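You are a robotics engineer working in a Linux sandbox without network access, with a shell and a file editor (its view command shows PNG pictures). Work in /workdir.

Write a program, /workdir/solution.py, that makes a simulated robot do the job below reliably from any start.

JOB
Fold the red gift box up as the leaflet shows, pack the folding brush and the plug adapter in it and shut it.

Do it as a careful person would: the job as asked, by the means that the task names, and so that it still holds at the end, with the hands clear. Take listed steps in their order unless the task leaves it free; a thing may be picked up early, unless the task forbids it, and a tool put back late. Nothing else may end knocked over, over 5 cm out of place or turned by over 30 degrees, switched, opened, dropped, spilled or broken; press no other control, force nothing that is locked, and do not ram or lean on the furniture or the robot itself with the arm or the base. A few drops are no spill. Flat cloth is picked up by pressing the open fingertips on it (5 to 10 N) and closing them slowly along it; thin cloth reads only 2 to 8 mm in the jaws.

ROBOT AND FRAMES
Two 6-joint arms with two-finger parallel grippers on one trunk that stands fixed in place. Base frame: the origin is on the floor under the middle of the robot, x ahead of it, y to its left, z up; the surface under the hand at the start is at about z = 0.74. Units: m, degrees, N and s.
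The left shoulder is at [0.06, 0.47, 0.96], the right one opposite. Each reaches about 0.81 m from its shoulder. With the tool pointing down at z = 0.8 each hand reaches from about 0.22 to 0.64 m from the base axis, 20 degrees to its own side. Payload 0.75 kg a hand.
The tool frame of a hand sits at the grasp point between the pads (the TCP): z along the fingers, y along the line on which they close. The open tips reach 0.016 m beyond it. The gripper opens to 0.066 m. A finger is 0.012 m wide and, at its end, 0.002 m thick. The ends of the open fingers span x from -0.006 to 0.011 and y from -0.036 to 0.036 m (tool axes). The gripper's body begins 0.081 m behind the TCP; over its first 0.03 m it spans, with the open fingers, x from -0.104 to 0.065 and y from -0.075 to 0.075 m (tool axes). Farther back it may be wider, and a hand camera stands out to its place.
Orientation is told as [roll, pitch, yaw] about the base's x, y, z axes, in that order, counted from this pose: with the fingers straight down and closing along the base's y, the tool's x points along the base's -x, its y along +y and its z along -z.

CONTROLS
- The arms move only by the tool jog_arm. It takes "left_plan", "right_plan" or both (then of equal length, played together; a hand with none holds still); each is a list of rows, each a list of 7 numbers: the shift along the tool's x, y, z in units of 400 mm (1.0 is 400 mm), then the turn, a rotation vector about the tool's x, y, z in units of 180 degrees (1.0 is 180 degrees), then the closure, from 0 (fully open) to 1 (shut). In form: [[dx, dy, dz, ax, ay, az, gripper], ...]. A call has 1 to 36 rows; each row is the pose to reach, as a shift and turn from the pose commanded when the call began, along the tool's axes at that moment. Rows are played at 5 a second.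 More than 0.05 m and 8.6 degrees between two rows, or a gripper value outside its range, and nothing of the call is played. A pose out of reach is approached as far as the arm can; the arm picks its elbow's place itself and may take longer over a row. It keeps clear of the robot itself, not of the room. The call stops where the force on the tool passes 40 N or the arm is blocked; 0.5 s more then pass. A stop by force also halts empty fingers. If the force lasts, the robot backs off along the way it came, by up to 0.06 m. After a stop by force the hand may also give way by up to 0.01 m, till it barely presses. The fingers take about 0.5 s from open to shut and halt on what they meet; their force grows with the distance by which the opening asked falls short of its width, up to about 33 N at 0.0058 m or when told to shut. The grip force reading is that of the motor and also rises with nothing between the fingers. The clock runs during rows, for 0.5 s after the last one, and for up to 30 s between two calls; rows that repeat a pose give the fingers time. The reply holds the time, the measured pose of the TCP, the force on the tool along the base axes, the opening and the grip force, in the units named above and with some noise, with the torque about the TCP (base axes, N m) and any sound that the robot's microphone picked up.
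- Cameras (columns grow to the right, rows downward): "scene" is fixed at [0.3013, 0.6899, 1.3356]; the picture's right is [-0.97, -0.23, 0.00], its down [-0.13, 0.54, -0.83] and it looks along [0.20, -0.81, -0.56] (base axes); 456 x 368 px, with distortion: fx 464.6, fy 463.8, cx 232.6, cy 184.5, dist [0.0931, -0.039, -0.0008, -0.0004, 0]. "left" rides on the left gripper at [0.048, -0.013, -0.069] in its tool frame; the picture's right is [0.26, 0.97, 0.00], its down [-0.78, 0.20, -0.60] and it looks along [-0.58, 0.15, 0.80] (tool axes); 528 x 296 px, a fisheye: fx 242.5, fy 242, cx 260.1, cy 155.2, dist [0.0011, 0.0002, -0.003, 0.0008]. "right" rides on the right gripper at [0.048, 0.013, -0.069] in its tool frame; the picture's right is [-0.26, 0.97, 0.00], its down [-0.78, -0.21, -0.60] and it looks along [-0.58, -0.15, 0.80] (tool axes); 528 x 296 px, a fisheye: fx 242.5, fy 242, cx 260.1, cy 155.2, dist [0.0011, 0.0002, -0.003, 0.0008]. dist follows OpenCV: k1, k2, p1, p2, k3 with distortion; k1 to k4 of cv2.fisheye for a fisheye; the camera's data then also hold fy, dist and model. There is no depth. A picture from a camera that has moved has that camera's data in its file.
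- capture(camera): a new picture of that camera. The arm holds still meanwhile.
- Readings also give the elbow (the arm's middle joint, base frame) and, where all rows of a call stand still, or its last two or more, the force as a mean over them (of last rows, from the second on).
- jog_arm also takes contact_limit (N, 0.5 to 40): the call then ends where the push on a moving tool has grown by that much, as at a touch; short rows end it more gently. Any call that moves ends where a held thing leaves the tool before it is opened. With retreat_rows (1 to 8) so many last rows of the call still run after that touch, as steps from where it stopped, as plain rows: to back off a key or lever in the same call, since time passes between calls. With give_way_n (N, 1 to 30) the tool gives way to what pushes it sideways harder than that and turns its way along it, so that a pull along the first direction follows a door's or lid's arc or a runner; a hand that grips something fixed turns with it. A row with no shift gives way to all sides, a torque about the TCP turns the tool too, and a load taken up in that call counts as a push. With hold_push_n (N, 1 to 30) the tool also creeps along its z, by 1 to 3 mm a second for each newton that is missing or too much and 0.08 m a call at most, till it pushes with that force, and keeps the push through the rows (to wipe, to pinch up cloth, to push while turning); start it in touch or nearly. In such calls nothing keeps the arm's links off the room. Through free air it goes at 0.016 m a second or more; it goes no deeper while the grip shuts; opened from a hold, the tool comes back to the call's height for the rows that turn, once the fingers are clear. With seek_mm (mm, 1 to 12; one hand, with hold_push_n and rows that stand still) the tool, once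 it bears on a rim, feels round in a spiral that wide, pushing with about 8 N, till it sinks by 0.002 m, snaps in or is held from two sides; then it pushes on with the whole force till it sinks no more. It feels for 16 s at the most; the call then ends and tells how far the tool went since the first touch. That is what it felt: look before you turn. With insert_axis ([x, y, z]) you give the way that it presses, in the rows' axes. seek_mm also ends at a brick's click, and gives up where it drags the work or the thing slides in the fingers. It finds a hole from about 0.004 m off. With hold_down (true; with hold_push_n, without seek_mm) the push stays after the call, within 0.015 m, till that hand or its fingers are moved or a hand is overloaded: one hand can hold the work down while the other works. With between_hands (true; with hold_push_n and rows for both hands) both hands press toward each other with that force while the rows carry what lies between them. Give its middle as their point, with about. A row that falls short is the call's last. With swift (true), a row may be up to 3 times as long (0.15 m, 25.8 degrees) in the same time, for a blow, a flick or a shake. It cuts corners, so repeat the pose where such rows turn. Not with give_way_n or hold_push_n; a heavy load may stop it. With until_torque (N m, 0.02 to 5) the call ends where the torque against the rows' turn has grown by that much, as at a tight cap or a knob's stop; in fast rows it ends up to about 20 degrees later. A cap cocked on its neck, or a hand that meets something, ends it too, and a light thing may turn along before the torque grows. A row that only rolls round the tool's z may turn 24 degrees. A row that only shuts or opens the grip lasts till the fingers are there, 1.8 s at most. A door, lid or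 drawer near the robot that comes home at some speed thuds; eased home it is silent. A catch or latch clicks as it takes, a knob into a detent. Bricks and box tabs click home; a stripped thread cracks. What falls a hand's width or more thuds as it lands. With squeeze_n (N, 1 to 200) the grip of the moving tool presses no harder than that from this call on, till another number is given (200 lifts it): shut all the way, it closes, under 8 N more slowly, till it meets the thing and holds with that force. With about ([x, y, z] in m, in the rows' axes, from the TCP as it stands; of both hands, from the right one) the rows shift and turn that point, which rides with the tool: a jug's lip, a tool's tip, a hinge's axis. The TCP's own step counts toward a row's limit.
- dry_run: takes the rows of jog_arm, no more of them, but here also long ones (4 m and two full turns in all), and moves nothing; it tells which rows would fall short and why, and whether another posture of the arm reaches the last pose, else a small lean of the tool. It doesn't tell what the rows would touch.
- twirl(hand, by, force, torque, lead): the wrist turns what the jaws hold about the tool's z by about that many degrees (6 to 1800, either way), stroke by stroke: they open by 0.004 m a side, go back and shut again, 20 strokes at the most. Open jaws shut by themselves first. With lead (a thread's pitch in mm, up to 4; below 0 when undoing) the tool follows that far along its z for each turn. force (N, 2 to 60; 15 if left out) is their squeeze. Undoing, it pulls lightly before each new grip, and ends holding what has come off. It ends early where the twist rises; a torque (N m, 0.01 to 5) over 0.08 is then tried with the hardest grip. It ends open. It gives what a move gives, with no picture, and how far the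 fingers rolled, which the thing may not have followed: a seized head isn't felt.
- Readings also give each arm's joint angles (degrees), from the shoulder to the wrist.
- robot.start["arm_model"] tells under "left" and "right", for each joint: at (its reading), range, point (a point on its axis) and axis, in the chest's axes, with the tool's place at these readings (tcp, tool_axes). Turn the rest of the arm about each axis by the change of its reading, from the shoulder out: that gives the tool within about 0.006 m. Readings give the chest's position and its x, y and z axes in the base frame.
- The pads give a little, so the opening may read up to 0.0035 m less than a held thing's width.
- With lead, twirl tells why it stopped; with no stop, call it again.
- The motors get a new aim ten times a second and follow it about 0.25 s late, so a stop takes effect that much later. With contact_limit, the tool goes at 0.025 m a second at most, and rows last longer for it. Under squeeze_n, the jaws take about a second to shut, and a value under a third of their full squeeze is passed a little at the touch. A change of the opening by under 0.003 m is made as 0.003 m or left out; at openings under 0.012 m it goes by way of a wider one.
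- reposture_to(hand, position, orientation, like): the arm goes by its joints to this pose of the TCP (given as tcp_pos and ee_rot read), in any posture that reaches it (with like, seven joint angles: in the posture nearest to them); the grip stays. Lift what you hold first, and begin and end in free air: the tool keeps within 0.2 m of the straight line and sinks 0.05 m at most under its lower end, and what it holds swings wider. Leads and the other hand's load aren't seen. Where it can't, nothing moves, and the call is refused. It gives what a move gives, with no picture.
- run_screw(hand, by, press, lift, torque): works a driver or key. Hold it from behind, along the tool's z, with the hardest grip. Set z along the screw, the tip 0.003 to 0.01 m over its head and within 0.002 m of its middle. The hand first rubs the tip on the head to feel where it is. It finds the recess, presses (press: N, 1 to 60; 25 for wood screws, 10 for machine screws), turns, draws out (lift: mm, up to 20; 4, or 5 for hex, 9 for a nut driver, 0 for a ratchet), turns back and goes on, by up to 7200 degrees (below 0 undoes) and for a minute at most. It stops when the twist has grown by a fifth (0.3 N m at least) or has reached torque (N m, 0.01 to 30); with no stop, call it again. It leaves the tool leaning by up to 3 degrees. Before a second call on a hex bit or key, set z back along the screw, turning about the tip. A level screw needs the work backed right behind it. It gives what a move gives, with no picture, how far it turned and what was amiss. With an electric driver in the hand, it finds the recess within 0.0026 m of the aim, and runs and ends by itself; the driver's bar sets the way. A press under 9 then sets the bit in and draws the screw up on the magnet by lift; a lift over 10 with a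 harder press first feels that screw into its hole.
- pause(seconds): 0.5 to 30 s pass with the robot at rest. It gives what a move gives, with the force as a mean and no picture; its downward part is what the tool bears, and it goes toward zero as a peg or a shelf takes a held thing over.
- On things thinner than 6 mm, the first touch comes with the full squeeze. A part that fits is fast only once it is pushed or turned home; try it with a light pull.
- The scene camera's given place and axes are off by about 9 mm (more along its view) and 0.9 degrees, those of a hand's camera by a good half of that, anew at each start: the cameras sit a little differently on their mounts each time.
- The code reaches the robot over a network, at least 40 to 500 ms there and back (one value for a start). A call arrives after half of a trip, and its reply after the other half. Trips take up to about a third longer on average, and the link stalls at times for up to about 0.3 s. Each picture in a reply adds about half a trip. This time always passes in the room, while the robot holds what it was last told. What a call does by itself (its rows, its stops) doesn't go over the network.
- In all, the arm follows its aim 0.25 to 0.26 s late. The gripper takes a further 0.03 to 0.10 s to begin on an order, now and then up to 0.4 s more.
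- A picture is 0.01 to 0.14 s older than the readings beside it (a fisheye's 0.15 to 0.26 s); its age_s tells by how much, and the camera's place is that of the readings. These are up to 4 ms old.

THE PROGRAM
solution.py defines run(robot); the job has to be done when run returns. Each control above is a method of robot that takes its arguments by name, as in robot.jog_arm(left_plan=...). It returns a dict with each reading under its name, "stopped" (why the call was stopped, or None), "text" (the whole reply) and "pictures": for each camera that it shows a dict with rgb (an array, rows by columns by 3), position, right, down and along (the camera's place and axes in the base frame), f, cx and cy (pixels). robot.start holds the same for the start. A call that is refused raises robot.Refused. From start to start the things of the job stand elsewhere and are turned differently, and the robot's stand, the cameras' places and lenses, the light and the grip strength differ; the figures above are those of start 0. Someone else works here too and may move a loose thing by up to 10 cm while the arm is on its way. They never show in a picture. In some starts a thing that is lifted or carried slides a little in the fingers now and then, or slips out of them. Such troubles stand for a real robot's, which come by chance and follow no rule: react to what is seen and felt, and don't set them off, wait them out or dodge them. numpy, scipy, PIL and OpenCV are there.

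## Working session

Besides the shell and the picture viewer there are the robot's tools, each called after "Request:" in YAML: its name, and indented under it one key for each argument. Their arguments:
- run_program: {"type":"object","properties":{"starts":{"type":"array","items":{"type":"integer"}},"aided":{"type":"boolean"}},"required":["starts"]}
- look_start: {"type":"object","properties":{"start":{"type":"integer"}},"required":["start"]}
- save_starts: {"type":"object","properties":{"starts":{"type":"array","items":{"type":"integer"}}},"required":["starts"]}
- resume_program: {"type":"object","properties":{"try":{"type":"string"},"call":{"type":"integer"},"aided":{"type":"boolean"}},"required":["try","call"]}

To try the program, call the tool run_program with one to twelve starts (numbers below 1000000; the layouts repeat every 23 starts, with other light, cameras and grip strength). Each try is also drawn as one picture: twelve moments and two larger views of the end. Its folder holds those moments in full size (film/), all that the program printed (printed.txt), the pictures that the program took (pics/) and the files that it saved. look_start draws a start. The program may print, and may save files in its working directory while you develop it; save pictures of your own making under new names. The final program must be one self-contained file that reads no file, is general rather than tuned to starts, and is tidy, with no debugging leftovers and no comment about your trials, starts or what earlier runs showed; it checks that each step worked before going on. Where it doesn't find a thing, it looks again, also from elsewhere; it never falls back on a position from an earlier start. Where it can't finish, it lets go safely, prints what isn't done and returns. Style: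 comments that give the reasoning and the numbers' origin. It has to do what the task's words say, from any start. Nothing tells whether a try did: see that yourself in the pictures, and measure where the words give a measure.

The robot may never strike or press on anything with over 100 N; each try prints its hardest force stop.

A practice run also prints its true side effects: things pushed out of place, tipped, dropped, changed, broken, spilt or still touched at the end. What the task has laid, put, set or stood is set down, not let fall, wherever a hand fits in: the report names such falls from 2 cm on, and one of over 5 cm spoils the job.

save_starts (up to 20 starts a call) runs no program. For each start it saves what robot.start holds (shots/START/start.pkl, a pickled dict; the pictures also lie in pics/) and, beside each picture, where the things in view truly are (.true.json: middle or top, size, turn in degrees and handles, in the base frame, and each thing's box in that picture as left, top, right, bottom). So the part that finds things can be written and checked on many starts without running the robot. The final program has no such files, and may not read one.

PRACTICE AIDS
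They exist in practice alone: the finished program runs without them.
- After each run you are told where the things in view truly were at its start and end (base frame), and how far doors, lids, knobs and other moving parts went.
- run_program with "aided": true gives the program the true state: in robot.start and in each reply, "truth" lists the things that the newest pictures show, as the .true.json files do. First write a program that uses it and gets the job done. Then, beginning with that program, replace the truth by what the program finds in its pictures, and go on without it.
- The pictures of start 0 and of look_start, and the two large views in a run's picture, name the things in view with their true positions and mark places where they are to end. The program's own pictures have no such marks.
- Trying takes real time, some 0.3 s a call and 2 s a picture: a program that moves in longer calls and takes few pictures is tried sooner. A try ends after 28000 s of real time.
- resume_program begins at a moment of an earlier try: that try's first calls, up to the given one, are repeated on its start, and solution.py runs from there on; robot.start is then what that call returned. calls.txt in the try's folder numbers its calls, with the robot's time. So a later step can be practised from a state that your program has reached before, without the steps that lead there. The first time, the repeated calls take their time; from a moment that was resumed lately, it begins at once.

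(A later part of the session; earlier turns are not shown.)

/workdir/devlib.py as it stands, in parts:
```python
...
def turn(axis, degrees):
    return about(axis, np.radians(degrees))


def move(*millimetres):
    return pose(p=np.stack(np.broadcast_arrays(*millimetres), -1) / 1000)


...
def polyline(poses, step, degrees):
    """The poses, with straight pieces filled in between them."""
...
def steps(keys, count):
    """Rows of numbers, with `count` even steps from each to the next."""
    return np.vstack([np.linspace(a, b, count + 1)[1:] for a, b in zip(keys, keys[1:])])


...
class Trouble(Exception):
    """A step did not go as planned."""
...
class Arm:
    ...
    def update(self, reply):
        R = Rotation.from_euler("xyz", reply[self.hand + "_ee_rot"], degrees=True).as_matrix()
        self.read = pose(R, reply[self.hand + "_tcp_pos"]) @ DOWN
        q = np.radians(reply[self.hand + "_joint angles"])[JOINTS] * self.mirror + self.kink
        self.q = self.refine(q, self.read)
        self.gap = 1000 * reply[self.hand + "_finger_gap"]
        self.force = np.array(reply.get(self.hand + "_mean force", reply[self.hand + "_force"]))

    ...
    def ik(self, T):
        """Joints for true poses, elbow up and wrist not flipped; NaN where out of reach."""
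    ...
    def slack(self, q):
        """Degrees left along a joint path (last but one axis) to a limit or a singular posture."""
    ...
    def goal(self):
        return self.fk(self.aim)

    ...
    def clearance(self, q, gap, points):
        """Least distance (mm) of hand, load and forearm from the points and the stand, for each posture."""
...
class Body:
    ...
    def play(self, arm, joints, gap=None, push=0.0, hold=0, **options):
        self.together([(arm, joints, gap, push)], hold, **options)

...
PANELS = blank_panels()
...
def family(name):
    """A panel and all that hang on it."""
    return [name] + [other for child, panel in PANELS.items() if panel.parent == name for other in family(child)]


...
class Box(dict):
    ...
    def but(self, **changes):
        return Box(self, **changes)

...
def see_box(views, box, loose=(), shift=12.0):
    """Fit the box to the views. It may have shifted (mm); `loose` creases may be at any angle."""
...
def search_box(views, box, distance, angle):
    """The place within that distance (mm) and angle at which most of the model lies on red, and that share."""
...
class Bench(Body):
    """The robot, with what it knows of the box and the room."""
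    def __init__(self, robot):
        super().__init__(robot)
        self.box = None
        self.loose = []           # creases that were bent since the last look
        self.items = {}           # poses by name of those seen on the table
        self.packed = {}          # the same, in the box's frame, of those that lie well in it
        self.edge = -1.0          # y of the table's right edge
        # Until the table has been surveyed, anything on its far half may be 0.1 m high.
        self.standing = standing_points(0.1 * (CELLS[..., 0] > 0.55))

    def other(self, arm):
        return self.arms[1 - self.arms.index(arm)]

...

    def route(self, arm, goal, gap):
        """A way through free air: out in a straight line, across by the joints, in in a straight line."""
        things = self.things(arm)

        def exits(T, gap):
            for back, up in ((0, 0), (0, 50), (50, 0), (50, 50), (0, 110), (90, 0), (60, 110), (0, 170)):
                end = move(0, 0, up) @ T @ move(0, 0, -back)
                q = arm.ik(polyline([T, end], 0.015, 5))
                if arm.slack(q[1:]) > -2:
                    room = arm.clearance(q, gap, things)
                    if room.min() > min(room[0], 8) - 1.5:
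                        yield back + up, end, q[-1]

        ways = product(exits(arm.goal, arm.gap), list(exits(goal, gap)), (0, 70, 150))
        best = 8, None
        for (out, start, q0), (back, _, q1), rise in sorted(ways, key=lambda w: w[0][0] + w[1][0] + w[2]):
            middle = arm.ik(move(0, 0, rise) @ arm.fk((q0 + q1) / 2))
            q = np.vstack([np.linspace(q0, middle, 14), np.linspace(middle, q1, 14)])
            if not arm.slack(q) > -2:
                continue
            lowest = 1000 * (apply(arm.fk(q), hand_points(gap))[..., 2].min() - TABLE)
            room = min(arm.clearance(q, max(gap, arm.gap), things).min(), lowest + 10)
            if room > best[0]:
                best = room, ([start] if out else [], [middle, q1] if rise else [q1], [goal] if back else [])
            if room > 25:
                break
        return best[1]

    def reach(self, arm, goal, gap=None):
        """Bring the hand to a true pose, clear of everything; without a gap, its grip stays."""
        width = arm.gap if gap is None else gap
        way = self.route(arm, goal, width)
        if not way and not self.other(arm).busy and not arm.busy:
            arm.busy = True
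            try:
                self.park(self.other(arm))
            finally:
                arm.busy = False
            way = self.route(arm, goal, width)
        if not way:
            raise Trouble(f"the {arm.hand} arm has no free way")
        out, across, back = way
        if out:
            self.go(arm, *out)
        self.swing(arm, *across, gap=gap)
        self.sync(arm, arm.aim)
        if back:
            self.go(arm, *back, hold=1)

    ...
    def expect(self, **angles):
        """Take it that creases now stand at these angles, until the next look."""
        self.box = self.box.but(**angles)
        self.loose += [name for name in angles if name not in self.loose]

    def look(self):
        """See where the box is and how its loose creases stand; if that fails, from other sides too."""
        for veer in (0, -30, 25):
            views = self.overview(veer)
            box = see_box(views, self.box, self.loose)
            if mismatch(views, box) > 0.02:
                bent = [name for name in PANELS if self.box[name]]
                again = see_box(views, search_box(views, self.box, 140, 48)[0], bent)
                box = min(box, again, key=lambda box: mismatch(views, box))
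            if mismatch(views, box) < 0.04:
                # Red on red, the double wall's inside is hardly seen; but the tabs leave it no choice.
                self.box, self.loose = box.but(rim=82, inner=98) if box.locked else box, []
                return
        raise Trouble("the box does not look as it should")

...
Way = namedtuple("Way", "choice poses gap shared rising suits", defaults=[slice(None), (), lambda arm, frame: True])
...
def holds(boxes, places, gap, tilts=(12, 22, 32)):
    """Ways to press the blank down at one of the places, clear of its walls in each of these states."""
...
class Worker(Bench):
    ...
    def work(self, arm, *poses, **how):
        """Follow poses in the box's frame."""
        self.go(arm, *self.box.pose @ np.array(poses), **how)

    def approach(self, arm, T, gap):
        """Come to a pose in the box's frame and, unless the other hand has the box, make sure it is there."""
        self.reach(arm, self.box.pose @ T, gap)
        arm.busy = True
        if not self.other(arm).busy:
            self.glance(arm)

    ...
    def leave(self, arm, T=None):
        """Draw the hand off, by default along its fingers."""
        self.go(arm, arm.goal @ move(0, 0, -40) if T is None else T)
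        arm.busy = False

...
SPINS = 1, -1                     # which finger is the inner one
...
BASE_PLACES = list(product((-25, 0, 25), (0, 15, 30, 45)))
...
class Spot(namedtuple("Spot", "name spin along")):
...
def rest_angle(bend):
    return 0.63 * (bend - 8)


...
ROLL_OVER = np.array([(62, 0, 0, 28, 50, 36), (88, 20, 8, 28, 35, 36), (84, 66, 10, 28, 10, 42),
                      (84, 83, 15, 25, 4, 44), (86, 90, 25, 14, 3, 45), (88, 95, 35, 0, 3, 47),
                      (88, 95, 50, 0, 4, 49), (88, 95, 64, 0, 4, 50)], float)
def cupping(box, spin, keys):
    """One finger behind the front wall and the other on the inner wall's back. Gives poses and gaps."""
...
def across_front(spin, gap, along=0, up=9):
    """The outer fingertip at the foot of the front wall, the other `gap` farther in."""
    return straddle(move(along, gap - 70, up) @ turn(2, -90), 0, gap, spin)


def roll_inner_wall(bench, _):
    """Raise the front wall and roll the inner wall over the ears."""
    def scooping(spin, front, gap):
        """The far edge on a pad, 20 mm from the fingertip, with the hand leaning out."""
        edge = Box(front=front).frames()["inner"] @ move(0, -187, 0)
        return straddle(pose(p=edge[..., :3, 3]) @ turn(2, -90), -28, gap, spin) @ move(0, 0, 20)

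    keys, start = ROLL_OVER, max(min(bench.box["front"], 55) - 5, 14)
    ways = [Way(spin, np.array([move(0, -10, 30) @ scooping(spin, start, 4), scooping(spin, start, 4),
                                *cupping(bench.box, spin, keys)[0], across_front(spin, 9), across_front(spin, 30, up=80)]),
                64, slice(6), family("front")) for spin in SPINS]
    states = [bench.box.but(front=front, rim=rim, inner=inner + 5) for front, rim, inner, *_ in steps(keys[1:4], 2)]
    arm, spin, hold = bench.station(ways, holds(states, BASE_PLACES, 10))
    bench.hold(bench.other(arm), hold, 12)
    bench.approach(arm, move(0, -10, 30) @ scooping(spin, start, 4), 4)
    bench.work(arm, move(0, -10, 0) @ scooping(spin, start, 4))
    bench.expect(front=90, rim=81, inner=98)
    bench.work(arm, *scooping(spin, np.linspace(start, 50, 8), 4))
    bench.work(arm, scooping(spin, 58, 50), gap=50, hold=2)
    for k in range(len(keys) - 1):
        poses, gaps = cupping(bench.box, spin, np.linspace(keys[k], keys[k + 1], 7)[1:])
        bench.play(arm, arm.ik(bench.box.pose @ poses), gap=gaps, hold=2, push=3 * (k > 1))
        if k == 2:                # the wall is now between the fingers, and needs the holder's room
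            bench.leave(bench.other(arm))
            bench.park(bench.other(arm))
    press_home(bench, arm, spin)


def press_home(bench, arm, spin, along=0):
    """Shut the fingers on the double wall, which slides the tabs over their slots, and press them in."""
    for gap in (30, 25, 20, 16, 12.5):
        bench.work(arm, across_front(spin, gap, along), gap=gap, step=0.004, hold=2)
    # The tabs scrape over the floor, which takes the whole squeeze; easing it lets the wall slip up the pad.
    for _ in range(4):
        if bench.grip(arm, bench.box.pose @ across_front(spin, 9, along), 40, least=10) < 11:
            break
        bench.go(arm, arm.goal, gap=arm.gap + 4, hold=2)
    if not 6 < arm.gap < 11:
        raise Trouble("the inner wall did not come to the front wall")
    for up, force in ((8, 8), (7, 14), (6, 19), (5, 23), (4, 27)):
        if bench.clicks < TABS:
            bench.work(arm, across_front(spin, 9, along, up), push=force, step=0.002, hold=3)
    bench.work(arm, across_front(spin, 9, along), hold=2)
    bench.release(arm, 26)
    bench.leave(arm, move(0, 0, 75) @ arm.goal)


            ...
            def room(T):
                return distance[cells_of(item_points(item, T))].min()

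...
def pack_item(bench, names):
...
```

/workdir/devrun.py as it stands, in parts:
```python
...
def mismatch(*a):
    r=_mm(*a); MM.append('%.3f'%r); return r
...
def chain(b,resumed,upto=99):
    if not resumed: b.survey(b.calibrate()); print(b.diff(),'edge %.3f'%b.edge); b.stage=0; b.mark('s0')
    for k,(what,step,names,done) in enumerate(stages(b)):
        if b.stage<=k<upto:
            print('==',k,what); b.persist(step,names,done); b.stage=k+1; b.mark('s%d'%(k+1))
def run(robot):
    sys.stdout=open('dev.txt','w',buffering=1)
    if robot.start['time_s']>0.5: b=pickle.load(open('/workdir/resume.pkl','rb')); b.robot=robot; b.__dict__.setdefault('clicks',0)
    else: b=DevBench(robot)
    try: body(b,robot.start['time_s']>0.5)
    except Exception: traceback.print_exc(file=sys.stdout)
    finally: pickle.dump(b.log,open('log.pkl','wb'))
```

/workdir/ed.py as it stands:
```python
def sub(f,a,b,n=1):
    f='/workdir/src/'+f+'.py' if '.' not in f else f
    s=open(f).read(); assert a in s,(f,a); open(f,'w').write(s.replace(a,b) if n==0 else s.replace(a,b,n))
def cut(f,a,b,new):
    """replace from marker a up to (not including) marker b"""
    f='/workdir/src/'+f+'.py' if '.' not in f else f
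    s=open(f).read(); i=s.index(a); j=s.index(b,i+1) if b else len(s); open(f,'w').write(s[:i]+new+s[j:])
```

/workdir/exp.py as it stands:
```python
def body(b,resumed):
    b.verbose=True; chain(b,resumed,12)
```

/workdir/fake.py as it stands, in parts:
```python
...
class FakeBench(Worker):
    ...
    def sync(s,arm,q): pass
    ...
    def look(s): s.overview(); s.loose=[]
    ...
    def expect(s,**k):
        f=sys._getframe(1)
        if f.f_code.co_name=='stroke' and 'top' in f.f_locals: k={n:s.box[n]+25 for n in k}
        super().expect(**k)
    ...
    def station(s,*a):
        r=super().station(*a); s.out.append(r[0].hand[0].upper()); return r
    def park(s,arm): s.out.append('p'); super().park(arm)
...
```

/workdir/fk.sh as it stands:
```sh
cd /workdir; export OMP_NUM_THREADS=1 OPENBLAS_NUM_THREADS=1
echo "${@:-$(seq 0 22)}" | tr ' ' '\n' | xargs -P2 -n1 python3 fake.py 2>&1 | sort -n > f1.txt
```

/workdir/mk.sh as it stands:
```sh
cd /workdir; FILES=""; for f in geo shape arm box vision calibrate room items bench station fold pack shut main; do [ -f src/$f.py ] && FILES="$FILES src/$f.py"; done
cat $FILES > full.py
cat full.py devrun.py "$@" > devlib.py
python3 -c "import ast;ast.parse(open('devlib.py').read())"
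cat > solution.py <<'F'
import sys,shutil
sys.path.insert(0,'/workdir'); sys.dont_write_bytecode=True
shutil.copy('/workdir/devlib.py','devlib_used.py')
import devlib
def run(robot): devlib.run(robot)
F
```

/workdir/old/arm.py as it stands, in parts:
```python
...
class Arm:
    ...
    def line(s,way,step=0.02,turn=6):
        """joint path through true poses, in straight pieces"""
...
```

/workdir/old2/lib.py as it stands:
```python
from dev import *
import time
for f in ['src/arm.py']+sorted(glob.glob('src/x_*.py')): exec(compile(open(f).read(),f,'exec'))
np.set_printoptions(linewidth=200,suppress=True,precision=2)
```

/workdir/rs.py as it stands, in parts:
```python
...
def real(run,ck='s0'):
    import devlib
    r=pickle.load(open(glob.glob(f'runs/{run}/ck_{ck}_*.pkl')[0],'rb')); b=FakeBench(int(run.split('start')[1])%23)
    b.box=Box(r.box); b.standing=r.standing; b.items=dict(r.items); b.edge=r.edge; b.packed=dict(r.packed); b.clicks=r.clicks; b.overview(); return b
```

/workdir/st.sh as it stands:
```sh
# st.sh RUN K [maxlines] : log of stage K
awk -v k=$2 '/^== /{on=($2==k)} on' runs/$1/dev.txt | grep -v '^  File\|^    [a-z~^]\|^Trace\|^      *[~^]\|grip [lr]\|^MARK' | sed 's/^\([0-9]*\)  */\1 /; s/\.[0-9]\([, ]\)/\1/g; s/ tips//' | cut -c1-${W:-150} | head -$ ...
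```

```bash
cd /workdir && sed -n '388,460p' runs/089_start9/dev.txt | grep -v ' off \|glance' | cut -c1-150; echo; sed -n '378,425p' runs/089_start11/dev.txt | grep -v ' off \|glance'| cut -c1-150; cat src/items.py; python3 - <<'E'
import pickle
for run,lo,hi in (('089_start11',600,690),('089_start7',105,125)):
    L=pickle.load(open(f'/workdir/runs/{run}/log.pkl','rb'))
    for i,e in enumerate(L):
        if lo<=e['call']<=hi:
            t=[t for t in e['truth'] if t['name']=='folding brush']
            if t: print(run,i,e['call'],e['pic']['arm'],t[0]['centre'],t[0]['yaw'])
E
```

```text
631   anchor 0.3 -0.8  err -2 0 -0.2 flap-13
651 look 0.001 0.001 (329 -69 -20.9) back=41 lid=2 flap=43 RW=72 LW=73 | err -2 0 -0.1 
MARK s8 651 pics 119 wall 487 cpu 44 sim 1115
== 8 pack the brush and the adapter
   find fold 0.71 [608.  48.]
668 look 0.001 0.001 (311 -149 -19.5) back=41 lid=2 flap=42 RW=72 LW=73 | err -2 0 0.0 
668  shifted (311 -149 -19.5) back=41 lid=2 flap=42 RW=72 LW=73 | err -2 0 0.0 
668 station R None
Starting the step over: the left arm has no free way.
674 look 0.002 0.002 (311 -149 -19.6) back=41 lid=2 flap=42 RW=72 LW=73 | err -2 0 0.0 
   find fold 0.73 [607.2  46.9]
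Starting the step over: the left arm has no free way.
687 look 0.002 0.002 (311 -149 -19.5) back=41 lid=2 flap=42 RW=72 LW=73 | err -2 -0 0.1 RFE-4
   find fold 0.70 [607.2  46.9]
Starting the step over: the left arm has no free way.
700 look 0.001 0.001 (311 -149 -19.6) back=40 lid=3 flap=42 RW=71 LW=73 | err -2 -0 -0.1 RFE-4
   find fold 0.71 [607.5  48.1]
Starting the step over: the left arm has no free way.
713 look 0.001 0.001 (311 -149 -19.7) back=40 lid=3 flap=42 RW=71 LW=73 | err -2 -0 -0.1 RFE-4
   find fold 0.72 [607.6  46. ]
   find fold 0.79 [606.8  45.5]
   find fold 0.80 [572.1 122. ]
744 look 0.001 0.001 (311 -110 -19.4) back=40 lid=3 flap=41 RW=71 LW=73 | err -2 -0 -0.0 
744  shifted (311 -110 -19.4) back=40 lid=3 flap=41 RW=71 LW=73 | err -2 -0 -0.0 
744 station L 
   find fold 0.89 [571.9 121. ]
   find fold 0.43 [325.4 -74.3]
768 look 0.001 0.001 (311 -110 -19.3) back=40 lid=2 flap=41 RW=72 LW=73 | err -2 -0 0.0 
   find plug 0.52 [ 554.5 -158.6]
771 station R 

618 look 0.005 0.005 (290 -52 -19.9) back=41 lid=3 flap=54 RW=73 LW=70 | err 2 -1 0.2 
MARK s8 618 pics 116 wall 448 cpu 57 sim 1064
== 8 pack the brush and the adapter
   find fold 0.79 [583.4  54.3]
   find fold 0.87 [582.1  56.9]
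   find fold 0.78 [559.4  92.8]
634 station L 
   find fold 0.88 [485.  104.2]
Starting the step over: the folding brush is not where it was.
643 look 0.006 0.006 (291 -53 -19.9) back=41 lid=2 flap=54 RW=73 LW=70 | err 2 -1 0.1 
   find fold 0.56 [456.4  91.3]
661 look 0.006 0.006 (295 -49 0.5) back=39 lid=3 flap=53 RW=72 LW=70 | err 2 -0 0.3 
661  shifted (295 -49 0.5) back=39 lid=3 flap=53 RW=72 LW=70 | err 2 -0 0.3 
661 station L 
   find fold 0.77 [460.4  93.5]
Starting the step over: the folding brush is not where it was.
671 look 0.006 0.006 (294 -49 0.4) back=39 lid=4 flap=53 RW=73 LW=70 | err 1 -1 0.1 
   find fold 0.71 [459.8  94. ]
674 station L 
   find fold 0.79 [459.6  93.6]


# ---------------------------------------------------------- seeing the items
# An item's frame stands on the table under the middle of its body, x along it. It is
# found by probes: pairs of places just inside and outside the edges of its faces, of
# which one must be lighter (or greener) than the other.

GLARE = np.log(255)               # brightness of an overexposed patch, which hides edges
Item = namedtuple("Item", "name size reach quarters channel contrast probes")


def tealness(view):
    return np.maximum(greenness(view) - 0.2, 0)


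def face_probes(middle, u, v, sign, share=0.8):
    """Probes (place, way out, face's normal, sign) round a face with half sides u and v."""
    normal = unit(np.cross(u, v))
    return [(middle + k * a + t * b, k * unit(a), normal, sign)
            for a, b in ((u, v), (v, u)) for k in (1, -1)
            for t in np.linspace(-share, share, 2 + int(np.linalg.norm(b) / 8))]


def adapter_probes(length, width, height):
    """Its top is lighter than all around it; its sides and its two prongs are darker."""
    u, v, w = np.diag([length, width, height]) / 2
    probes = face_probes(2 * w, u, v, 1)
    for out, along in ((u, v), (v, -u), (-u, -v), (-v, u)):
        probes += face_probes(out + w, along, w, -1, 0.6)
    return probes + [(np.array([x, y + k, height / 2]), 1.5 * k * Y, Z, -1)
                     for x in (28, 32, 36) for y in (-9, 9) for k in (-1, 1)]


def probe_table(probes):
    return [np.array(column, float) for column in zip(*probes)]


# Sizes in mm from the pictures; `reach` is along x, prongs included; `quarters` are the turns to tell apart.
ADAPTER = Item("plug adapter", (45.5, 37.5, 22), 41, range(4), brightness, 0.15,
               probe_table(adapter_probes(45.5, 37.5, 22)))
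BRUSH = Item("folding brush", (96, 41, 20), 48, range(1), tealness, 0.15,
             probe_table(face_probes(20 * Z, 47.5 * X, 19.5 * Y, 1, 0.6)))
ITEMS = BRUSH, ADAPTER


def item_points(item, T):
    """Points on the item's top."""
    corners = np.array([(-1, -1), (1, -1), (1, 1), (-1, 1)]) * (item.reach, item.size[1] / 2)
    return apply(T, face(corners) + (item.size[2] - CARD / 2) / 1000 * Z)


def nearness(view, points):
    """A picture counts by how large things appear in it."""
    return (0.3 / np.linalg.norm(points - view.camera[:3, 3], axis=-1)) ** 2


def item_scores(item, views, images, T, width):
    """How well the item fits at each pose (0 to 1), with probes that reach `width` mm to either side."""
    place, way, normal, sign = item.probes
    inner, outer = (apply(T, (place + k * width * way) / 1000) for k in (-1, 1))
    total, weights = 0, 0
    for view, image in zip(views, images):
        inside, outside = view.at(image, inner), view.at(image, outer)
        step = np.tanh(sign * (inside - outside) / item.contrast)
        facing = np.maximum(unit(apply(inv(T), view.camera[:3, 3])) @ normal.T, 0)
        weight = np.isfinite(step) * facing * nearness(view, T[:, None, :3, 3])
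        weight[np.minimum(inside, outside) > GLARE] *= 0.3
        total, weights = total + np.nansum(weight * step, 1), weights + weight.sum(1)
    return total / (weights + 0.05 * len(place))


def likely_poses(item, views, images, allowed):
    """The allowed places where, seen from above, there is most of a step on all sides of the item's top."""
    rows, columns = np.nonzero(allowed)
    tops = np.float32([view.at(image, CELLS + item.size[2] / 1000 * Z) for view, image in zip(views, images)])
    near = np.float32([nearness(view, CELLS[rows, columns]) for view in views])
    slopes = np.stack(np.gradient(tops, axis=(1, 2)), -1)
    best, yaws = np.zeros(CELLS.shape[:2], np.float32), np.zeros(CELLS.shape[:2])
    for yaw in range(0, 180, 15):
        R, sides = turn(2, yaw)[:2, :2], []
        for axis in (0, 1):
            steps = np.tanh(2 * slopes @ np.float32(R[:, axis]) / item.contrast)
            for k in (1, -1):
                places = [k * R[:, axis] * item.size[axis] + t * R[:, 1 - axis] * item.size[1 - axis]
                          for t in (-0.6, 0, 0.6)]
                side = np.mean([np.roll(steps, -np.round(p / 2000 / CELL).astype(int), (1, 2))[:, rows, columns]
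                                for p in places], 0)
                sides.append(-k * np.nansum(near * side, 0) / (np.sum(near * np.isfinite(side), 0) + 0.3))
        score = np.mean(sides, 0) + np.min(sides, 0)
        better = score > best[rows, columns]
        best[rows[better], columns[better]], yaws[rows[better], columns[better]] = score[better], yaw
    peaks = np.nonzero((best == cv2.dilate(best, np.ones((9, 9)))) & (best > 0))
    return (pose(p=CELLS[peaks]) @ turn(2, yaws[peaks]))[np.argsort(-best[peaks])[:5]]


def find_item(item, views, allowed):
    """The item's best pose on the allowed cells, and its score."""
    images = [item.channel(view).astype(np.float32) for view in views]
    found = [(0, np.eye(4))]
    for T, quarter in product(likely_poses(item, views, images, allowed), item.quarters):
        T = T @ turn(2, 90 * quarter)
        for shift, angle, width in ((3, 5, 3), (1, 1.5, 2)):
            x, y, yaw = np.array(list(product(range(-2, 3), repeat=3))).T
            tried = T @ move(shift * x, shift * y, 0) @ turn(2, angle * yaw)
            scores = item_scores(item, views, images, tried, width)
            T = tried[scores.argmax()]
        found.append((scores.max(), T))
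    score, T = max(found, key=lambda pair: pair[0])
    return T, score
089_start11 114 617 left [0.585, 0.053, 0.75] -45.0
089_start11 115 618 right [0.585, 0.053, 0.75] -45.0
089_start11 116 621 left [0.585, 0.053, 0.75] -45.0
089_start11 117 624 left [0.585, 0.053, 0.75] -45.0
089_start11 118 634 left [0.56, 0.091, 0.75] -48.0
089_start11 119 637 left [0.46, 0.093, 0.75] -46.0
089_start11 120 642 left [0.46, 0.093, 0.75] -46.0
089_start11 121 643 right [0.46, 0.093, 0.75] -46.0
089_start11 122 646 left [0.46, 0.093, 0.75] -46.0
089_start11 123 649 right [0.46, 0.093, 0.75] -46.0
089_start11 124 660 left [0.46, 0.093, 0.75] -46.0
089_start11 125 661 right [0.46, 0.093, 0.75] -46.0
089_start11 126 665 left [0.46, 0.093, 0.75] -46.0
089_start11 127 670 left [0.46, 0.093, 0.75] -46.0
089_start11 128 671 right [0.46, 0.093, 0.75] -46.0
089_start11 129 674 left [0.46, 0.093, 0.75] -46.0
089_start11 130 678 left [0.46, 0.093, 0.75] -46.0
089_start7 33 106 right [0.476, -0.124, 0.75] 62.0
089_start7 34 109 right [0.476, -0.124, 0.75] 62.0
089_start7 35 112 right [0.476, -0.124, 0.75] 62.0
089_start7 36 115 right [0.511, -0.2, 0.75] 74.0
089_start7 37 122 left [0.511, -0.2, 0.75] 74.0
089_start7 38 123 right [0.511, -0.2, 0.75] 74.0
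```

```bash
cd /workdir && cat rs.py fake.py
```

```text
# real survey -> fake bench
from draw import *
import types
def real(run,ck='s0'):
    import devlib
    r=pickle.load(open(glob.glob(f'runs/{run}/ck_{ck}_*.pkl')[0],'rb')); b=FakeBench(int(run.split('start')[1])%23)
    b.box=Box(r.box); b.standing=r.standing; b.items=dict(r.items); b.edge=r.edge; b.packed=dict(r.packed); b.clicks=r.clicks; b.overview(); return b
# kinematic stand-in: perfect tracking, no physics, no pictures
from lib import *
import traceback
class Rb:
    def __init__(s,st): s.start=st
class FakeBench(Worker):
    def __init__(s,n):
        super().__init__(Rb(start(n))); s.n=n; s.box=box_true(truth(n)); s.items={it.name:true_item(n,it) for it in ITEMS}; s.out=[]; s.rows=0; s.shifts=0
        s.edge=EDGE[n]/1000; x0=.452 if n in(1,3,4,5,6,14,15,17,19,20,22) else .404; y0=s.edge+.51
        H=np.zeros(CELLS.shape[:2]); x,y=CELLS[...,0]-x0,CELLS[...,1]-y0
        H[(x>.048)&(x<.2)&(y>.016)&(y<.11)]=.055; H[(x>.072)&(y>.14)]=.12; s.standing=standing_points(H); s.reply={'text':'click','stopped':None,'time_s':1}; s.low=(99,99)
    def together(s,tracks,hold=0,**o):
        for arm,J,gap,push in tracks:
            if np.isnan(J).any(): raise Trouble('NaN')
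            if gap is not None: arm.gap=float(np.ravel(gap)[-1]); arm.closure=closure_for(arm.gap)
            s.low=(min(s.low[0],arm.slack(np.array(J))),min(s.low[1],arm.off_stand(np.array(J),arm.gap).min()))
            arm.q=arm.aim=J[-1]
        s.rows+=len(J)+hold
    def sync(s,arm,q): pass
    def view(s,arm=None): return None
    def look(s): s.overview(); s.loose=[]
    def glance(s,arm,*a): pass
    def anchor(s,*a): pass
    def expect(s,**k):
        f=sys._getframe(1)
        if f.f_code.co_name=='stroke' and 'top' in f.f_locals: k={n:s.box[n]+25 for n in k}
        super().expect(**k)
    def note_item(s,*a): return True
    def grip(s,arm,T,sq,push=0,least=4):
        f=sys._getframe(1); n=f.f_code.co_name; s.go(arm,T)
        arm.gap=f.f_locals['span']+f.f_locals['inset'] if n=='stand_up' and least!=4 else dict(press_home=8.6,take=39,crease_lid=9).get(n,2.2); arm.closure=1
        if n=='press_home': s.clicks+=2
        return arm.gap
    def shift_box(s,goal,sc):
        super().shift_box(goal,sc); s.shifts+=1; s.out.append('(%.0f,%.0f,%.0f)'%(s.box['x'],s.box['y'],s.box['yaw']))
    def station(s,*a):
        r=super().station(*a); s.out.append(r[0].hand[0].upper()); return r
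    def park(s,arm): s.out.append('p'); super().park(arm)
def find_item(*a): return None,0
_f=slide
def slide(b,it,*a):
    b.out.append('~'+it.name[0]); r=_f(b,it,*a); b.out.append('%.0f,%.0f~'%tuple(b.items[it.name][:2,3]*1000)); return r
_d=drag
def drag(b,it,*a):
    b.out.append('DRAG'); _d(b,it,*a); b.out.append('%.0f,%.0f~'%tuple(b.items[it.name][:2,3]*1000))
import lib; lib.find_item=find_item; lib.slide=slide; lib.drag=drag
EDGE=[-352,-252,-352,-300,-252,-304,-252,-300,-352,-304,-400,-304,-304,-352,-304,-252,-352,-252,-404,-352,-252,-300,-252]
if __name__=='__main__':
  for n in map(int,sys.argv[1:]):
    b=FakeBench(n); t=time.time(); b.overview()
    for name,step,names,done in stages(b):
        b.out.append('|'+step.__name__[:1]+step.__name__.split('_')[1][:2])
        try:
            while todo:=[k for k in names if not done(k)]: step(b,todo); b.look()
        except Trouble as e: b.out.append('FAIL %s @%s'%(e,'/'.join(f.name for f in traceback.extract_tb(e.__traceback__)[1:]))); break
        if b.low[0]<1 or b.low[1]<0: b.out.append('LOW%.0f/%.0f'%b.low)
        b.low=(99,99)
    print(n,'%ds'%(time.time()-t),'shifts',b.shifts,'rows',b.rows,''.join(b.out),flush=True)
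```

```bash
cd /workdir && cat > t.py <<'E'
from rs import *
b=real('089_start9','s8')
b.box=b.box.but(x=311,y=-149,yaw=-19.5)
b.items[BRUSH.name][:2,3]=(.6072,.0469)
_r=Bench.route
def route(s,arm,goal,gap):
    r=_r(s,arm,goal,gap)
    if not r:
        things=s.things(arm); print('no route',arm.hand,goal[:3,3]*1000,'z axis',goal[:3,2],'start clear',arm.clearance(arm.aim[None],arm.gap,things))
        for back, up in ((0, 0), (0, 50), (50, 0), (50, 50), (0, 110), (90, 0), (60, 110), (0, 170)):
            end = move(0, 0, up) @ goal @ move(0, 0, -back); q = arm.ik(polyline([goal, end], 0.015, 5)); print(back,up,arm.slack(q[1:]),np.round(arm.clearance(q,gap,things)))
    return r
Bench.route=route
try: pack_item(b,[BRUSH.name])
except Trouble as e: traceback.print_exc()
print(b.out)
E
python3 t.py 2>&1 | cut -c1-200 | tail -40
```

```text
['~f', '562,125~', '(310,-110,-20)', 'L']
```

```bash
cd /workdir && cat >> t.py <<'E'
rng=np.random.default_rng(0)
for k in range(8):
    b=real('089_start9','s8')
    b.box=b.box.but(x=311,y=-149,yaw=-19.5,back=41,lid=2,flap=42)
    import devlib
    r=pickle.load(open(glob.glob('runs/089_start9/ck_s8_*.pkl')[0],'rb'))
    for a,c in zip(b.arms,r.arms): a.err=c.err
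    b.items[BRUSH.name]=b.items[BRUSH.name]@turn(2,rng.uniform(-2,2)); b.items[BRUSH.name][:2,3]=(.6072,.0469)
    try: pack_item(b,[BRUSH.name])
    except Trouble as e: print(e,[f.name for f in traceback.extract_tb(e.__traceback__)]); break
    print(b.out)
E
python3 t.py 2>&1 | cut -c1-200 | tail -40
```

```text
['~f', '562,125~', '(310,-110,-20)', 'L']
['~f', '562,125~', '(310,-110,-20)', 'L']
['~f', '562,125~', '(310,-110,-20)', 'L']
['~f', '562,125~', '(310,-110,-20)', 'L']
['~f', '562,125~', '(310,-110,-20)', 'L']
no route left [599.3  49.2 809.9] z axis [ 0.5 -0.1 -0.8] start clear [62.4]
0 0 12.278099167139022 [10. 10.]
0 50 9.103270626046896 [10.  9.  8.  7.  7.]
50 0 16.352353313419716 [10.  9.  8.  6.  5.]
50 50 14.431685860692038 [10.  9.  9.  7.  6.  7.  9. 19.]
0 110 -2.7353307658562382 [10.  9.  8.  6.  7.  8. 13. 24. 37.]
90 0 16.459015620383 [10.  9.  8.  6.  5.  5.  5.  6.]
60 110 12.575456062694268 [10.  9.  8.  6.  6.  7. 16. 29. 44. 58. 72. 86.]
0 170 -99.0 [10.  9.  8.  6.  7.  8. 14. 27. 40. nan nan nan nan]
no route left [599.3  49.2 809.9] z axis [ 0.5 -0.1 -0.8] start clear [62.4]
0 0 12.278099167139022 [10. 10.]
0 50 9.103270626046896 [10.  9.  8.  7.  7.]
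50 0 16.352353313419716 [10.  9.  8.  6.  5.]
50 50 14.431685860692038 [10.  9.  9.  7.  6.  7.  9. 19.]
0 110 -2.7353307658562382 [10.  9.  8.  6.  7.  8. 13. 24. 37.]
90 0 16.459015620383 [10.  9.  8.  6.  5.  5.  5.  6.]
60 110 12.575456062694268 [10.  9.  8.  6.  6.  7. 16. 29. 44. 58. 72. 86.]
0 170 -99.0 [10.  9.  8.  6.  7.  8. 14. 27. 40. nan nan nan nan]
the left arm has no free way ['<module>', 'pack_item', 'fetch', 'slide', 'slide', 'take', 'close_in', 'reach']
```

```bash
cd /workdir && cat > e.py <<'E'
from ed import *
sub('bench','''    def route(self, arm, goal, gap):
        """A way through free air: out in a straight line, across by the joints, in in a straight line."""''','''    def route(self, arm, goal, gap, least=8):
        """A way that passes things by that much (mm): straight out, across by the joints, straight in."""''')
sub('bench','min(room[0], 8) - 1.5','min(room[0], least) - 1.5')
sub('bench','best = 8, None','best = least, None')
sub('bench','''            way = self.route(arm, goal, width)
        if not way:
            raise''','''            way = self.route(arm, goal, width)
        if not (way := way or self.route(arm, goal, width, least=3)):
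            raise''')
E
python3 e.py && sh mk.sh exp.py && python3 t.py 2>&1 | tail -3; grep -n "== 4" -A60 runs/088_start4/dev.txt | grep -v ' off ' | cut -c1-170 | head -40; W=130 sh st.sh 089_start4 4 50
```

```text
    if not (way := way or self.route(arm, goal, width, least=3)):
                          ~~~~~~~~~~^^^^^^^^^^^^^^^^^^^^^^^^^^^
TypeError: route() got an unexpected keyword argument 'least'
231:== 4 raise it and roll the inner wall over
232-435  glance r 0.031 1.0 -0.1 -0.1 
239-446 look 0.007 0.007 (385 -47 30.2) front=21 | err -6 1 0.2 
240-446  shifted (385 -47 30.2) front=21 | err -6 1 0.2 
241-446 station R -1
242-450  glance l 0.026 -0.6 0.1 0.3 
263-Starting the step over: the inner wall did not come to the front wall.
266-484 look 0.006 0.006 (348 -50 36.4) front=53 rim=45 inner=98 | err -7 1 0.3 rim-12 inner+51
267-484 station R -1
268-488  glance l 0.013 0.4 1.3 0.2 
289-Starting the step over: the inner wall did not come to the front wall.
== 4 raise it and roll the inner wall over
437 glance r 0.033 1 -0 -0 
438 r off 1,0,0 -104,2,15 -85,2,15 F 1,1,2 gap 18 (416 -72 31.7) front=21
439 r off 0,-1,-1 -98,1,13 -95,1,13 F -1,0,3 gap 2 (418 -71 31.8) front=21
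440 r off -1,-1,-1 -98,1,14 -96,1,14 F -5,-3,1 gap 2 (390 -49 30.2) front=21
441 r off 0,1,1 -106,2,15 -87,2,15 F 6,3,-3 gap 19 (390 -49 30.2) front=21
442 r off 0,1,-1 -106,2,72 -87,2,72 F -0,-0,-4 gap 19 (390 -49 30.2) front=21
448 look 0.006 0.006 (384 -48 30.4) front=21 | err -6 1 0 
448 shifted (384 -48 30.4) front=21 | err -6 1 0 
448 station R -1
452 glance l 0.019 0 -0 0 
453 l off 0,-0,1 15,16,7 24,21,7 F -0,6,3 gap 10 (391 -49 30.1) front=21
454 l off 0,-1,0 15,16,6 23,21,6 F -1,4,15 gap 10 (391 -50 30.1) front=21
458 r off -2,-4,-2 -5,-182,13 -5,-186,11 F -7,2,2 gap 4 (391 -50 30.1) front=21
459 r off -0,-5,-0 -4,-135,74 -4,-139,72 F 8,-1,-3 gap 4 (391 -50 30.2) front=47 rim=6 inner=6
460 r off 1,-6,-1 -2,-124,83 -2,-168,60 F -7,-0,1 gap 49 (391 -50 30.2) front=52 rim=8 inner=7
461 r off 1,-6,1 -3,-53,99 -3,-107,71 F 1,-2,3 gap 60 (391 -50 30.1) rim=8 inner=7
462 r off 2,-8,2 -2,-31,79 -2,-87,50 F -2,-3,5 gap 63 (391 -50 30.2) rim=44 inner=13
463 r off 2,-6,-0 -2,-23,59 -2,-77,34 F -7,-3,5 gap 59 (391 -50 30.1) rim=77 inner=13
464 l off -2,-0,-1 3,31,39 12,36,39 F -0,-8,-4 gap 10 (388 -47 30.3) rim=79 inner=11
468 r off 2,-3,1 -3,-24,44 -2,-76,31 F -4,-2,5 gap 53 (388 -46 30.2) rim=98 inner=13
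469 r off 2,1,3 -2,-21,33 -2,-69,33 F -6,-2,6 gap 47 (389 -47 30.2) rim=98 inner=26
470 r off 0,4,-0 -4,-22,19 -3,-64,19 F 1,2,5 gap 41 (390 -50 30.2) rim=98 inner=40
471 r off -0,2,-0 -4,-32,12 -4,-63,12 F 0,1,5 gap 31 (391 -52 30.7) rim=98 inner=55
472 r off 1,-0,2 -4,-33,11 -4,-63,11 F -6,-2,5 gap 30 (392 -52 30.7) rim=97 inner=57
473 r off 1,2,2 -4,-38,11 -4,-64,11 F 6,3,1 gap 26 (391 -49 30.7) rim=97 inner=63
474 r off 2,3,3 -4,-40,12 -4,-64,12 F 8,3,-1 gap 23 (392 -50 30.8) rim=93 inner=70
475 r off 2,4,4 -4,-42,12 -4,-63,12 F 7,3,-1 gap 21 (392 -50 30.9) rim=86 inner=79
476 r off 2,4,4 -4,-45,13 -4,-63,13 F 3,1,-0 gap 18 (392 -50 30.9) rim=80 inner=87
477 r off 1,2,5 -4,-50,13 -4,-63,13 F 5,2,-0 gap 13 (392 -51 31.0) rim=71 inner=103
478 r off 2,1,5 -4,-55,13 -4,-63,13 F 3,1,-1 gap 8 (392 -50 31.0) rim=71 inner=109
479 r off 1,-0,4 -4,-55,11 -4,-63,11 F -2,-0,11 gap 8 (392 -51 31.1) rim=72 inner=108
480 r off 1,-0,5 -4,-55,11 -4,-63,11 F 1,1,22 gap 8 (392 -51 31.1) rim=74 inner=107
481 r off 1,-0,5 -4,-55,10 -4,-63,10 F 3,1,27 gap 8 (392 -51 31.1) 
 482 NOTE heard: click, click
482 r off 1,-0,5 -4,-55,10 -4,-63,10 F -2,0,30 gap 8 (392 -51 31.1) 
483 r off -0,-1,2 -4,-55,10 -4,-63,10 F 3,1,-2 gap 8 (391 -53 31.1) 
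484 r off -0,-1,2 -4,-46,11 -4,-72,11 F 6,2,-2 gap 26 (391 -53 31.1) 
485 r off -0,-0,1 -4,-45,85 -4,-72,84 F -1,-0,-3 gap 26 (391 -53 31.1) 
491 look 0.004 0.004 (384 -51 31.0)  | err -7 1 -0 LS-4
```

```bash
cd /workdir && cat > e.py <<'E'
from ed import *
cut('fold','''    keys, start = ROLL_OVER, max(min(bench.box["front"], 55) - 5, 14)''','''def press_home(''','''    def entry(spin):
        if hooked:
            return cupping(box, spin, keys[:1])[0] @ move(0, 0, [-60, 0])
        return move(0, -10, [30, 0]) @ scooping(spin, start, 4)

    box = bench.box
    start, keys = np.clip(box["front"] - 5, 14, 50), np.maximum(ROLL_OVER, (0, box["rim"], box["inner"], 0, 0, 0))
    # Once the inner wall has been bent over, its edge is out of the way, and it is cupped as it stands.
    if hooked := box["rim"] + box["inner"] > 60:
        keys[0] = box["front"], box["rim"], box["inner"], np.clip(75 - box["front"], 28, 45), 14, 42
        keys[1] = (keys[0] + keys[2]) / 2
    ways = [Way(spin, np.array([*entry(spin), *cupping(box, spin, keys)[0], across_front(spin, 9),
                                across_front(spin, 30, up=80)]), 64, slice(6), family("front")) for spin in SPINS]
    states = [box.but(front=front, rim=rim, inner=inner + 5) for front, rim, inner, *_ in steps(keys[1:4], 2)]
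    arm, spin, hold = bench.station(ways, holds(states, BASE_PLACES, 10))
    bench.hold(bench.other(arm), hold, 12)
    bench.approach(arm, entry(spin)[0], 64 if hooked else 4)
    bench.work(arm, entry(spin)[1])
    if not hooked:
        bench.expect(front=rest_angle(58))
        bench.work(arm, *scooping(spin, np.linspace(start, 50, 8), 4))
        bench.work(arm, scooping(spin, 58, 50), gap=50, hold=2)
    for k in range(len(keys) - 1):
        bench.expect(**{name: max(box[name], rest_angle(bend)) for name, bend in zip(family("front"), keys[k + 1])})
        poses, gaps = cupping(box, spin, np.linspace(keys[k], keys[k + 1], 7)[1:])
        bench.play(arm, arm.ik(bench.box.pose @ poses), gap=gaps, hold=2, push=3 * (k > 1))
        if k == 2:                # the wall is now between the fingers, and needs the holder's room
            bench.leave(bench.other(arm))
            bench.park(bench.other(arm))
    press_home(bench, arm, spin)


''')
sub('fold','''        raise Trouble("the inner wall did not come to the front wall")
''','''        raise Trouble("the inner wall did not come to the front wall")
    bench.expect(inner=rest_angle(108))
''')
sub('fold','''    bench.work(arm, across_front(spin, 9, along), hold=2)
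''','''    if bench.clicks:
        bench.expect(front=90, rim=82, inner=98)
    bench.work(arm, across_front(spin, 9, along), hold=2)
''')
sub('bench','''        self.loose = []           # creases that were bent since the last look''','''        self.loose = {}           # creases that were bent since the last look, with their angles before''')
sub('bench','''        self.box = self.box.but(**angles)
        self.loose += [name for name in angles if name not in self.loose]''','''        self.loose = {name: self.box[name] for name in angles} | self.loose
        self.box = self.box.but(**angles)''')
sub('bench','''            if mismatch(views, box) > 0.02:
                bent = [name for name in PANELS if self.box[name]]
                again = see_box(views, search_box(views, self.box, 140, 48)[0], bent)
                box = min(box, again, key=lambda box: mismatch(views, box))''','''            # If that fits badly, the box may have been moved, or the creases may have stayed as they were.
            for guess in [self.box] + [self.box.but(**self.loose)] * bool(self.loose):
                if mismatch(views, box) > 0.015:
                    again = see_box(views, search_box(views, guess, 140, 48)[0], [name for name in PANELS if self.box[name]])
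                    box = min(box, again, key=lambda box: mismatch(views, box))''')
sub('bench','if box.locked else box, []','if box.locked else box, {}')
sub('fake.py','s.loose=[]','s.loose={}')
sub('devrun.py',"b.__dict__.setdefault('clicks',0)","b.loose=dict(b.loose)")
E
python3 e.py; grep -n '' runs/088_start4/calls.txt | sed -n '476,488p' | cut -c1-100; ls runs/088_start4/*.pkl; cat > exp4.py <<'E'
def body(b,resumed):
    b.verbose=True; b.calls=484
    for a in b.arms: a.update(b.robot.start); a.closure=0; a.busy=False; b.sync(a,a.q)
    b.box=b.box.but(x=348,y=-50,yaw=36.4); b.expect(front=50,rim=55,inner=35); b.look()
    chain(b,resumed,6)
E
sh mk.sh exp4.py; cp runs/088_start4/ck_s4_*.pkl resume.pkl; sh fk.sh 0 4; cut -c1-250 f1.txt; grep -h ' look ' runs/089*/dev.txt | awk '{print $3}' | sort -n | tail -12 | tr '\n' ' '
```

```text
476:476 830.4 s jog_arm
477:477 831.6 s jog_arm
478:478 832.8 s jog_arm
479:479 834.9 s jog_arm
480:480 835.7 s reposture_to
481:481 837.9 s jog_arm
482:482 838.7 s reposture_to
483:483 838.8 s capture
484:484 839.0 s capture
485:485 845.1 s jog_arm
486:486 845.9 s reposture_to
487:487 847.5 s jog_arm
488:488 847.6 s capture
runs/088_start4/ck_s0_109.pkl
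runs/088_start4/ck_s1_238.pkl
runs/088_start4/ck_s2_288.pkl
runs/088_start4/ck_s3_400.pkl
runs/088_start4/ck_s4_432.pkl
runs/088_start4/log.pkl
0 15s shifts 7 rows 4076 |rpaR(360,-144,-20)(370,-150,-20)pRpp|osipRR|feaRRRp(355,-150,-20)pR|cfrRp|rin(340,-110,-0)Rp|pta|rpaL(310,-250,-30)pRpp|rbap(310,10,-0)pL|pit~f564,98~LR|cliLp|tli(385,50,80)L|pliL
4 14s shifts 10 rows 4027 |rpaL(350,-44,34)(370,-70,30)R|osiR(355,10,30)L|feaLR(385,-30,30)pL(355,-50,20)R|cfr(400,30,20)Rp|rinRp|pta|rpa(400,30,30)L(445,30,120)R|rba(348,49,-166)pRLOW16/-2|pitL~p545,-117~R|cliRp|tli(385,50,80)L|pliL
0.008 0.008 0.008 0.008 0.008 0.009 0.009 0.009 0.010 0.010 0.010 0.014 
```

Request:
resume_program:
  try: "088_start4"
  call: 484
  aided: true

```text
start 4: the program ran to its end; ended at 1273 s after 276 calls; force stops 1, the hardest at 40 N; side effects: none; picture: runs/090_start4/film.png
truly, at the start (base frame, m): red gift box middle [0.329, -0.018, 0.741], turned 37.0 degrees; folding brush middle [0.501, 0.196, 0.75], turned -130.0 degrees; red gift box inside top [0.328, -0.016, 0.743], turned 37.0 degrees; plug adapter middle [0.566, -0.065, 0.751], turned 23.0 degrees; red gift box left front ear middle [0.289, -0.164, 0.741], turned to -0.0 degrees (shut 90.0, open 0.0); red gift box front wall middle [0.386, -0.094, 0.741], turned to -0.0 degrees (shut 90.0, open 0.0); red gift box wall top middle [0.406, -0.119, 0.741], turned to -0.0 degrees (shut 90.0, open 0.0); red gift box right back ear middle [0.368, 0.129, 0.741], turned to 0.0 degrees (shut 90.0, open 0.0); red gift box right lid wing middle [0.301, 0.198, 0.741], turned to 0.0 degrees (shut 90.0, open 0.0); red gift box inner wall middle [0.425, -0.144, 0.741], turned to -0.0 degrees (shut 90.0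, open 0.0); red gift box left side middle [0.233, -0.09, 0.741], turned to 0.0 degrees (shut 90.0, open 0.0); red gift box back wall middle [0.271, 0.058, 0.741], turned to -0.0 degrees (shut 90.0, open 0.0); red gift box lid middle [0.217, 0.13, 0.741], turned to -0.0 degrees (shut 90.0, open 0.0); red gift box right side middle [0.424, 0.055, 0.741], turned to -0.0 degrees (shut 90.0, open 0.0); red gift box lid flap middle [0.165, 0.198, 0.741], turned to -0.0 degrees (shut 90.0, open 0.0); red gift box right front ear middle [0.48, -0.019, 0.741], turned to -0.0 degrees (shut 90.0, open 0.0)
truly, at the end (base frame, m): red gift box middle [0.304, 0.108, 0.742], turned 35.0 degrees; folding brush middle [0.501, 0.196, 0.75], turned -130.0 degrees; red gift box inside top [0.303, 0.109, 0.743], turned 35.0 degrees; plug adapter middle [0.566, -0.065, 0.751], turned 23.0 degrees; red gift box left side middle [0.228, 0.055, 0.77], turned to 86.9 degrees (shut 90.0, open 0.0); red gift box inner wall middle [0.358, 0.031, 0.816], turned to 36.0 degrees (shut 90.0, open 0.0); red gift box left front ear middle [0.289, 0.018, 0.772], turned to 86.3 degrees (shut 90.0, open 0.0); red gift box lid middle [0.199, 0.26, 0.742], turned to 0.0 degrees (shut 90.0, open 0.0); red gift box lid flap middle [0.15, 0.33, 0.742], turned to 0.3 degrees (shut 90.0, open 0.0); red gift box left back ear middle [0.214, 0.125, 0.772], turned to 84.6 degrees (shut 90.0, open 0.0); red gift box wall top middle [0.365, 0.021, 0.787], turned to 31.8 degrees (shut 90.0, open 0.0); red gift box right back ear middle [0.319, 0.199, 0.771], turned to 83.5 degrees (shut 90.0, open 0.0); red gift box right lid wing middle [0.286, 0.324, 0.742], turned to 0.6 degrees (shut 90.0, open 0.0); red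 gift box front wall middle [0.353, 0.037, 0.763], turned to 47.9 degrees (shut 90.0, open 0.0); red gift box back wall middle [0.25, 0.186, 0.742], turned to -0.0 degrees (shut 90.0, open 0.0); red gift box right front ear middle [0.394, 0.091, 0.771], turned to 86.4 degrees (shut 90.0, open 0.0)
truly, parts that move: red gift box left front ear turns from 90 (shut) to 0 (open) degrees: -0 at the start, -31.1 to 149.1 on the way, 86.3 at the end; red gift box front wall turns from 90 (shut) to 0 (open) degrees: -0 at the start, -0.9 to 90.5 on the way, 47.9 at the end; red gift box wall top turns from 90 (shut) to 0 (open) degrees: -0 at the start, -0.1 to 98.4 on the way, 31.8 at the end; red gift box right back ear turns from 90 (shut) to 0 (open) degrees: 0 at the start, -32.7 to 148.3 on the way, 83.5 at the end; red gift box right lid wing turns from 90 (shut) to 0 (open) degrees: 0 at the start, 0 to 1.2 on the way, 0.6 at the end; red gift box inner wall turns from 90 (shut) to 0 (open) degrees: -0 at the start, -0 to 103.2 on the way, 36 at the end; red gift box left side turns from 90 (shut) to 0 (open) degrees: 0 at the start, -0.2 to 149.4 on the way, 86.9 at the end; red gift box back wall turns from 90 (shut) to 0 (open) degrees: -0 at the start, -1.3 to 3.9 on the way, -0 at the end
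```

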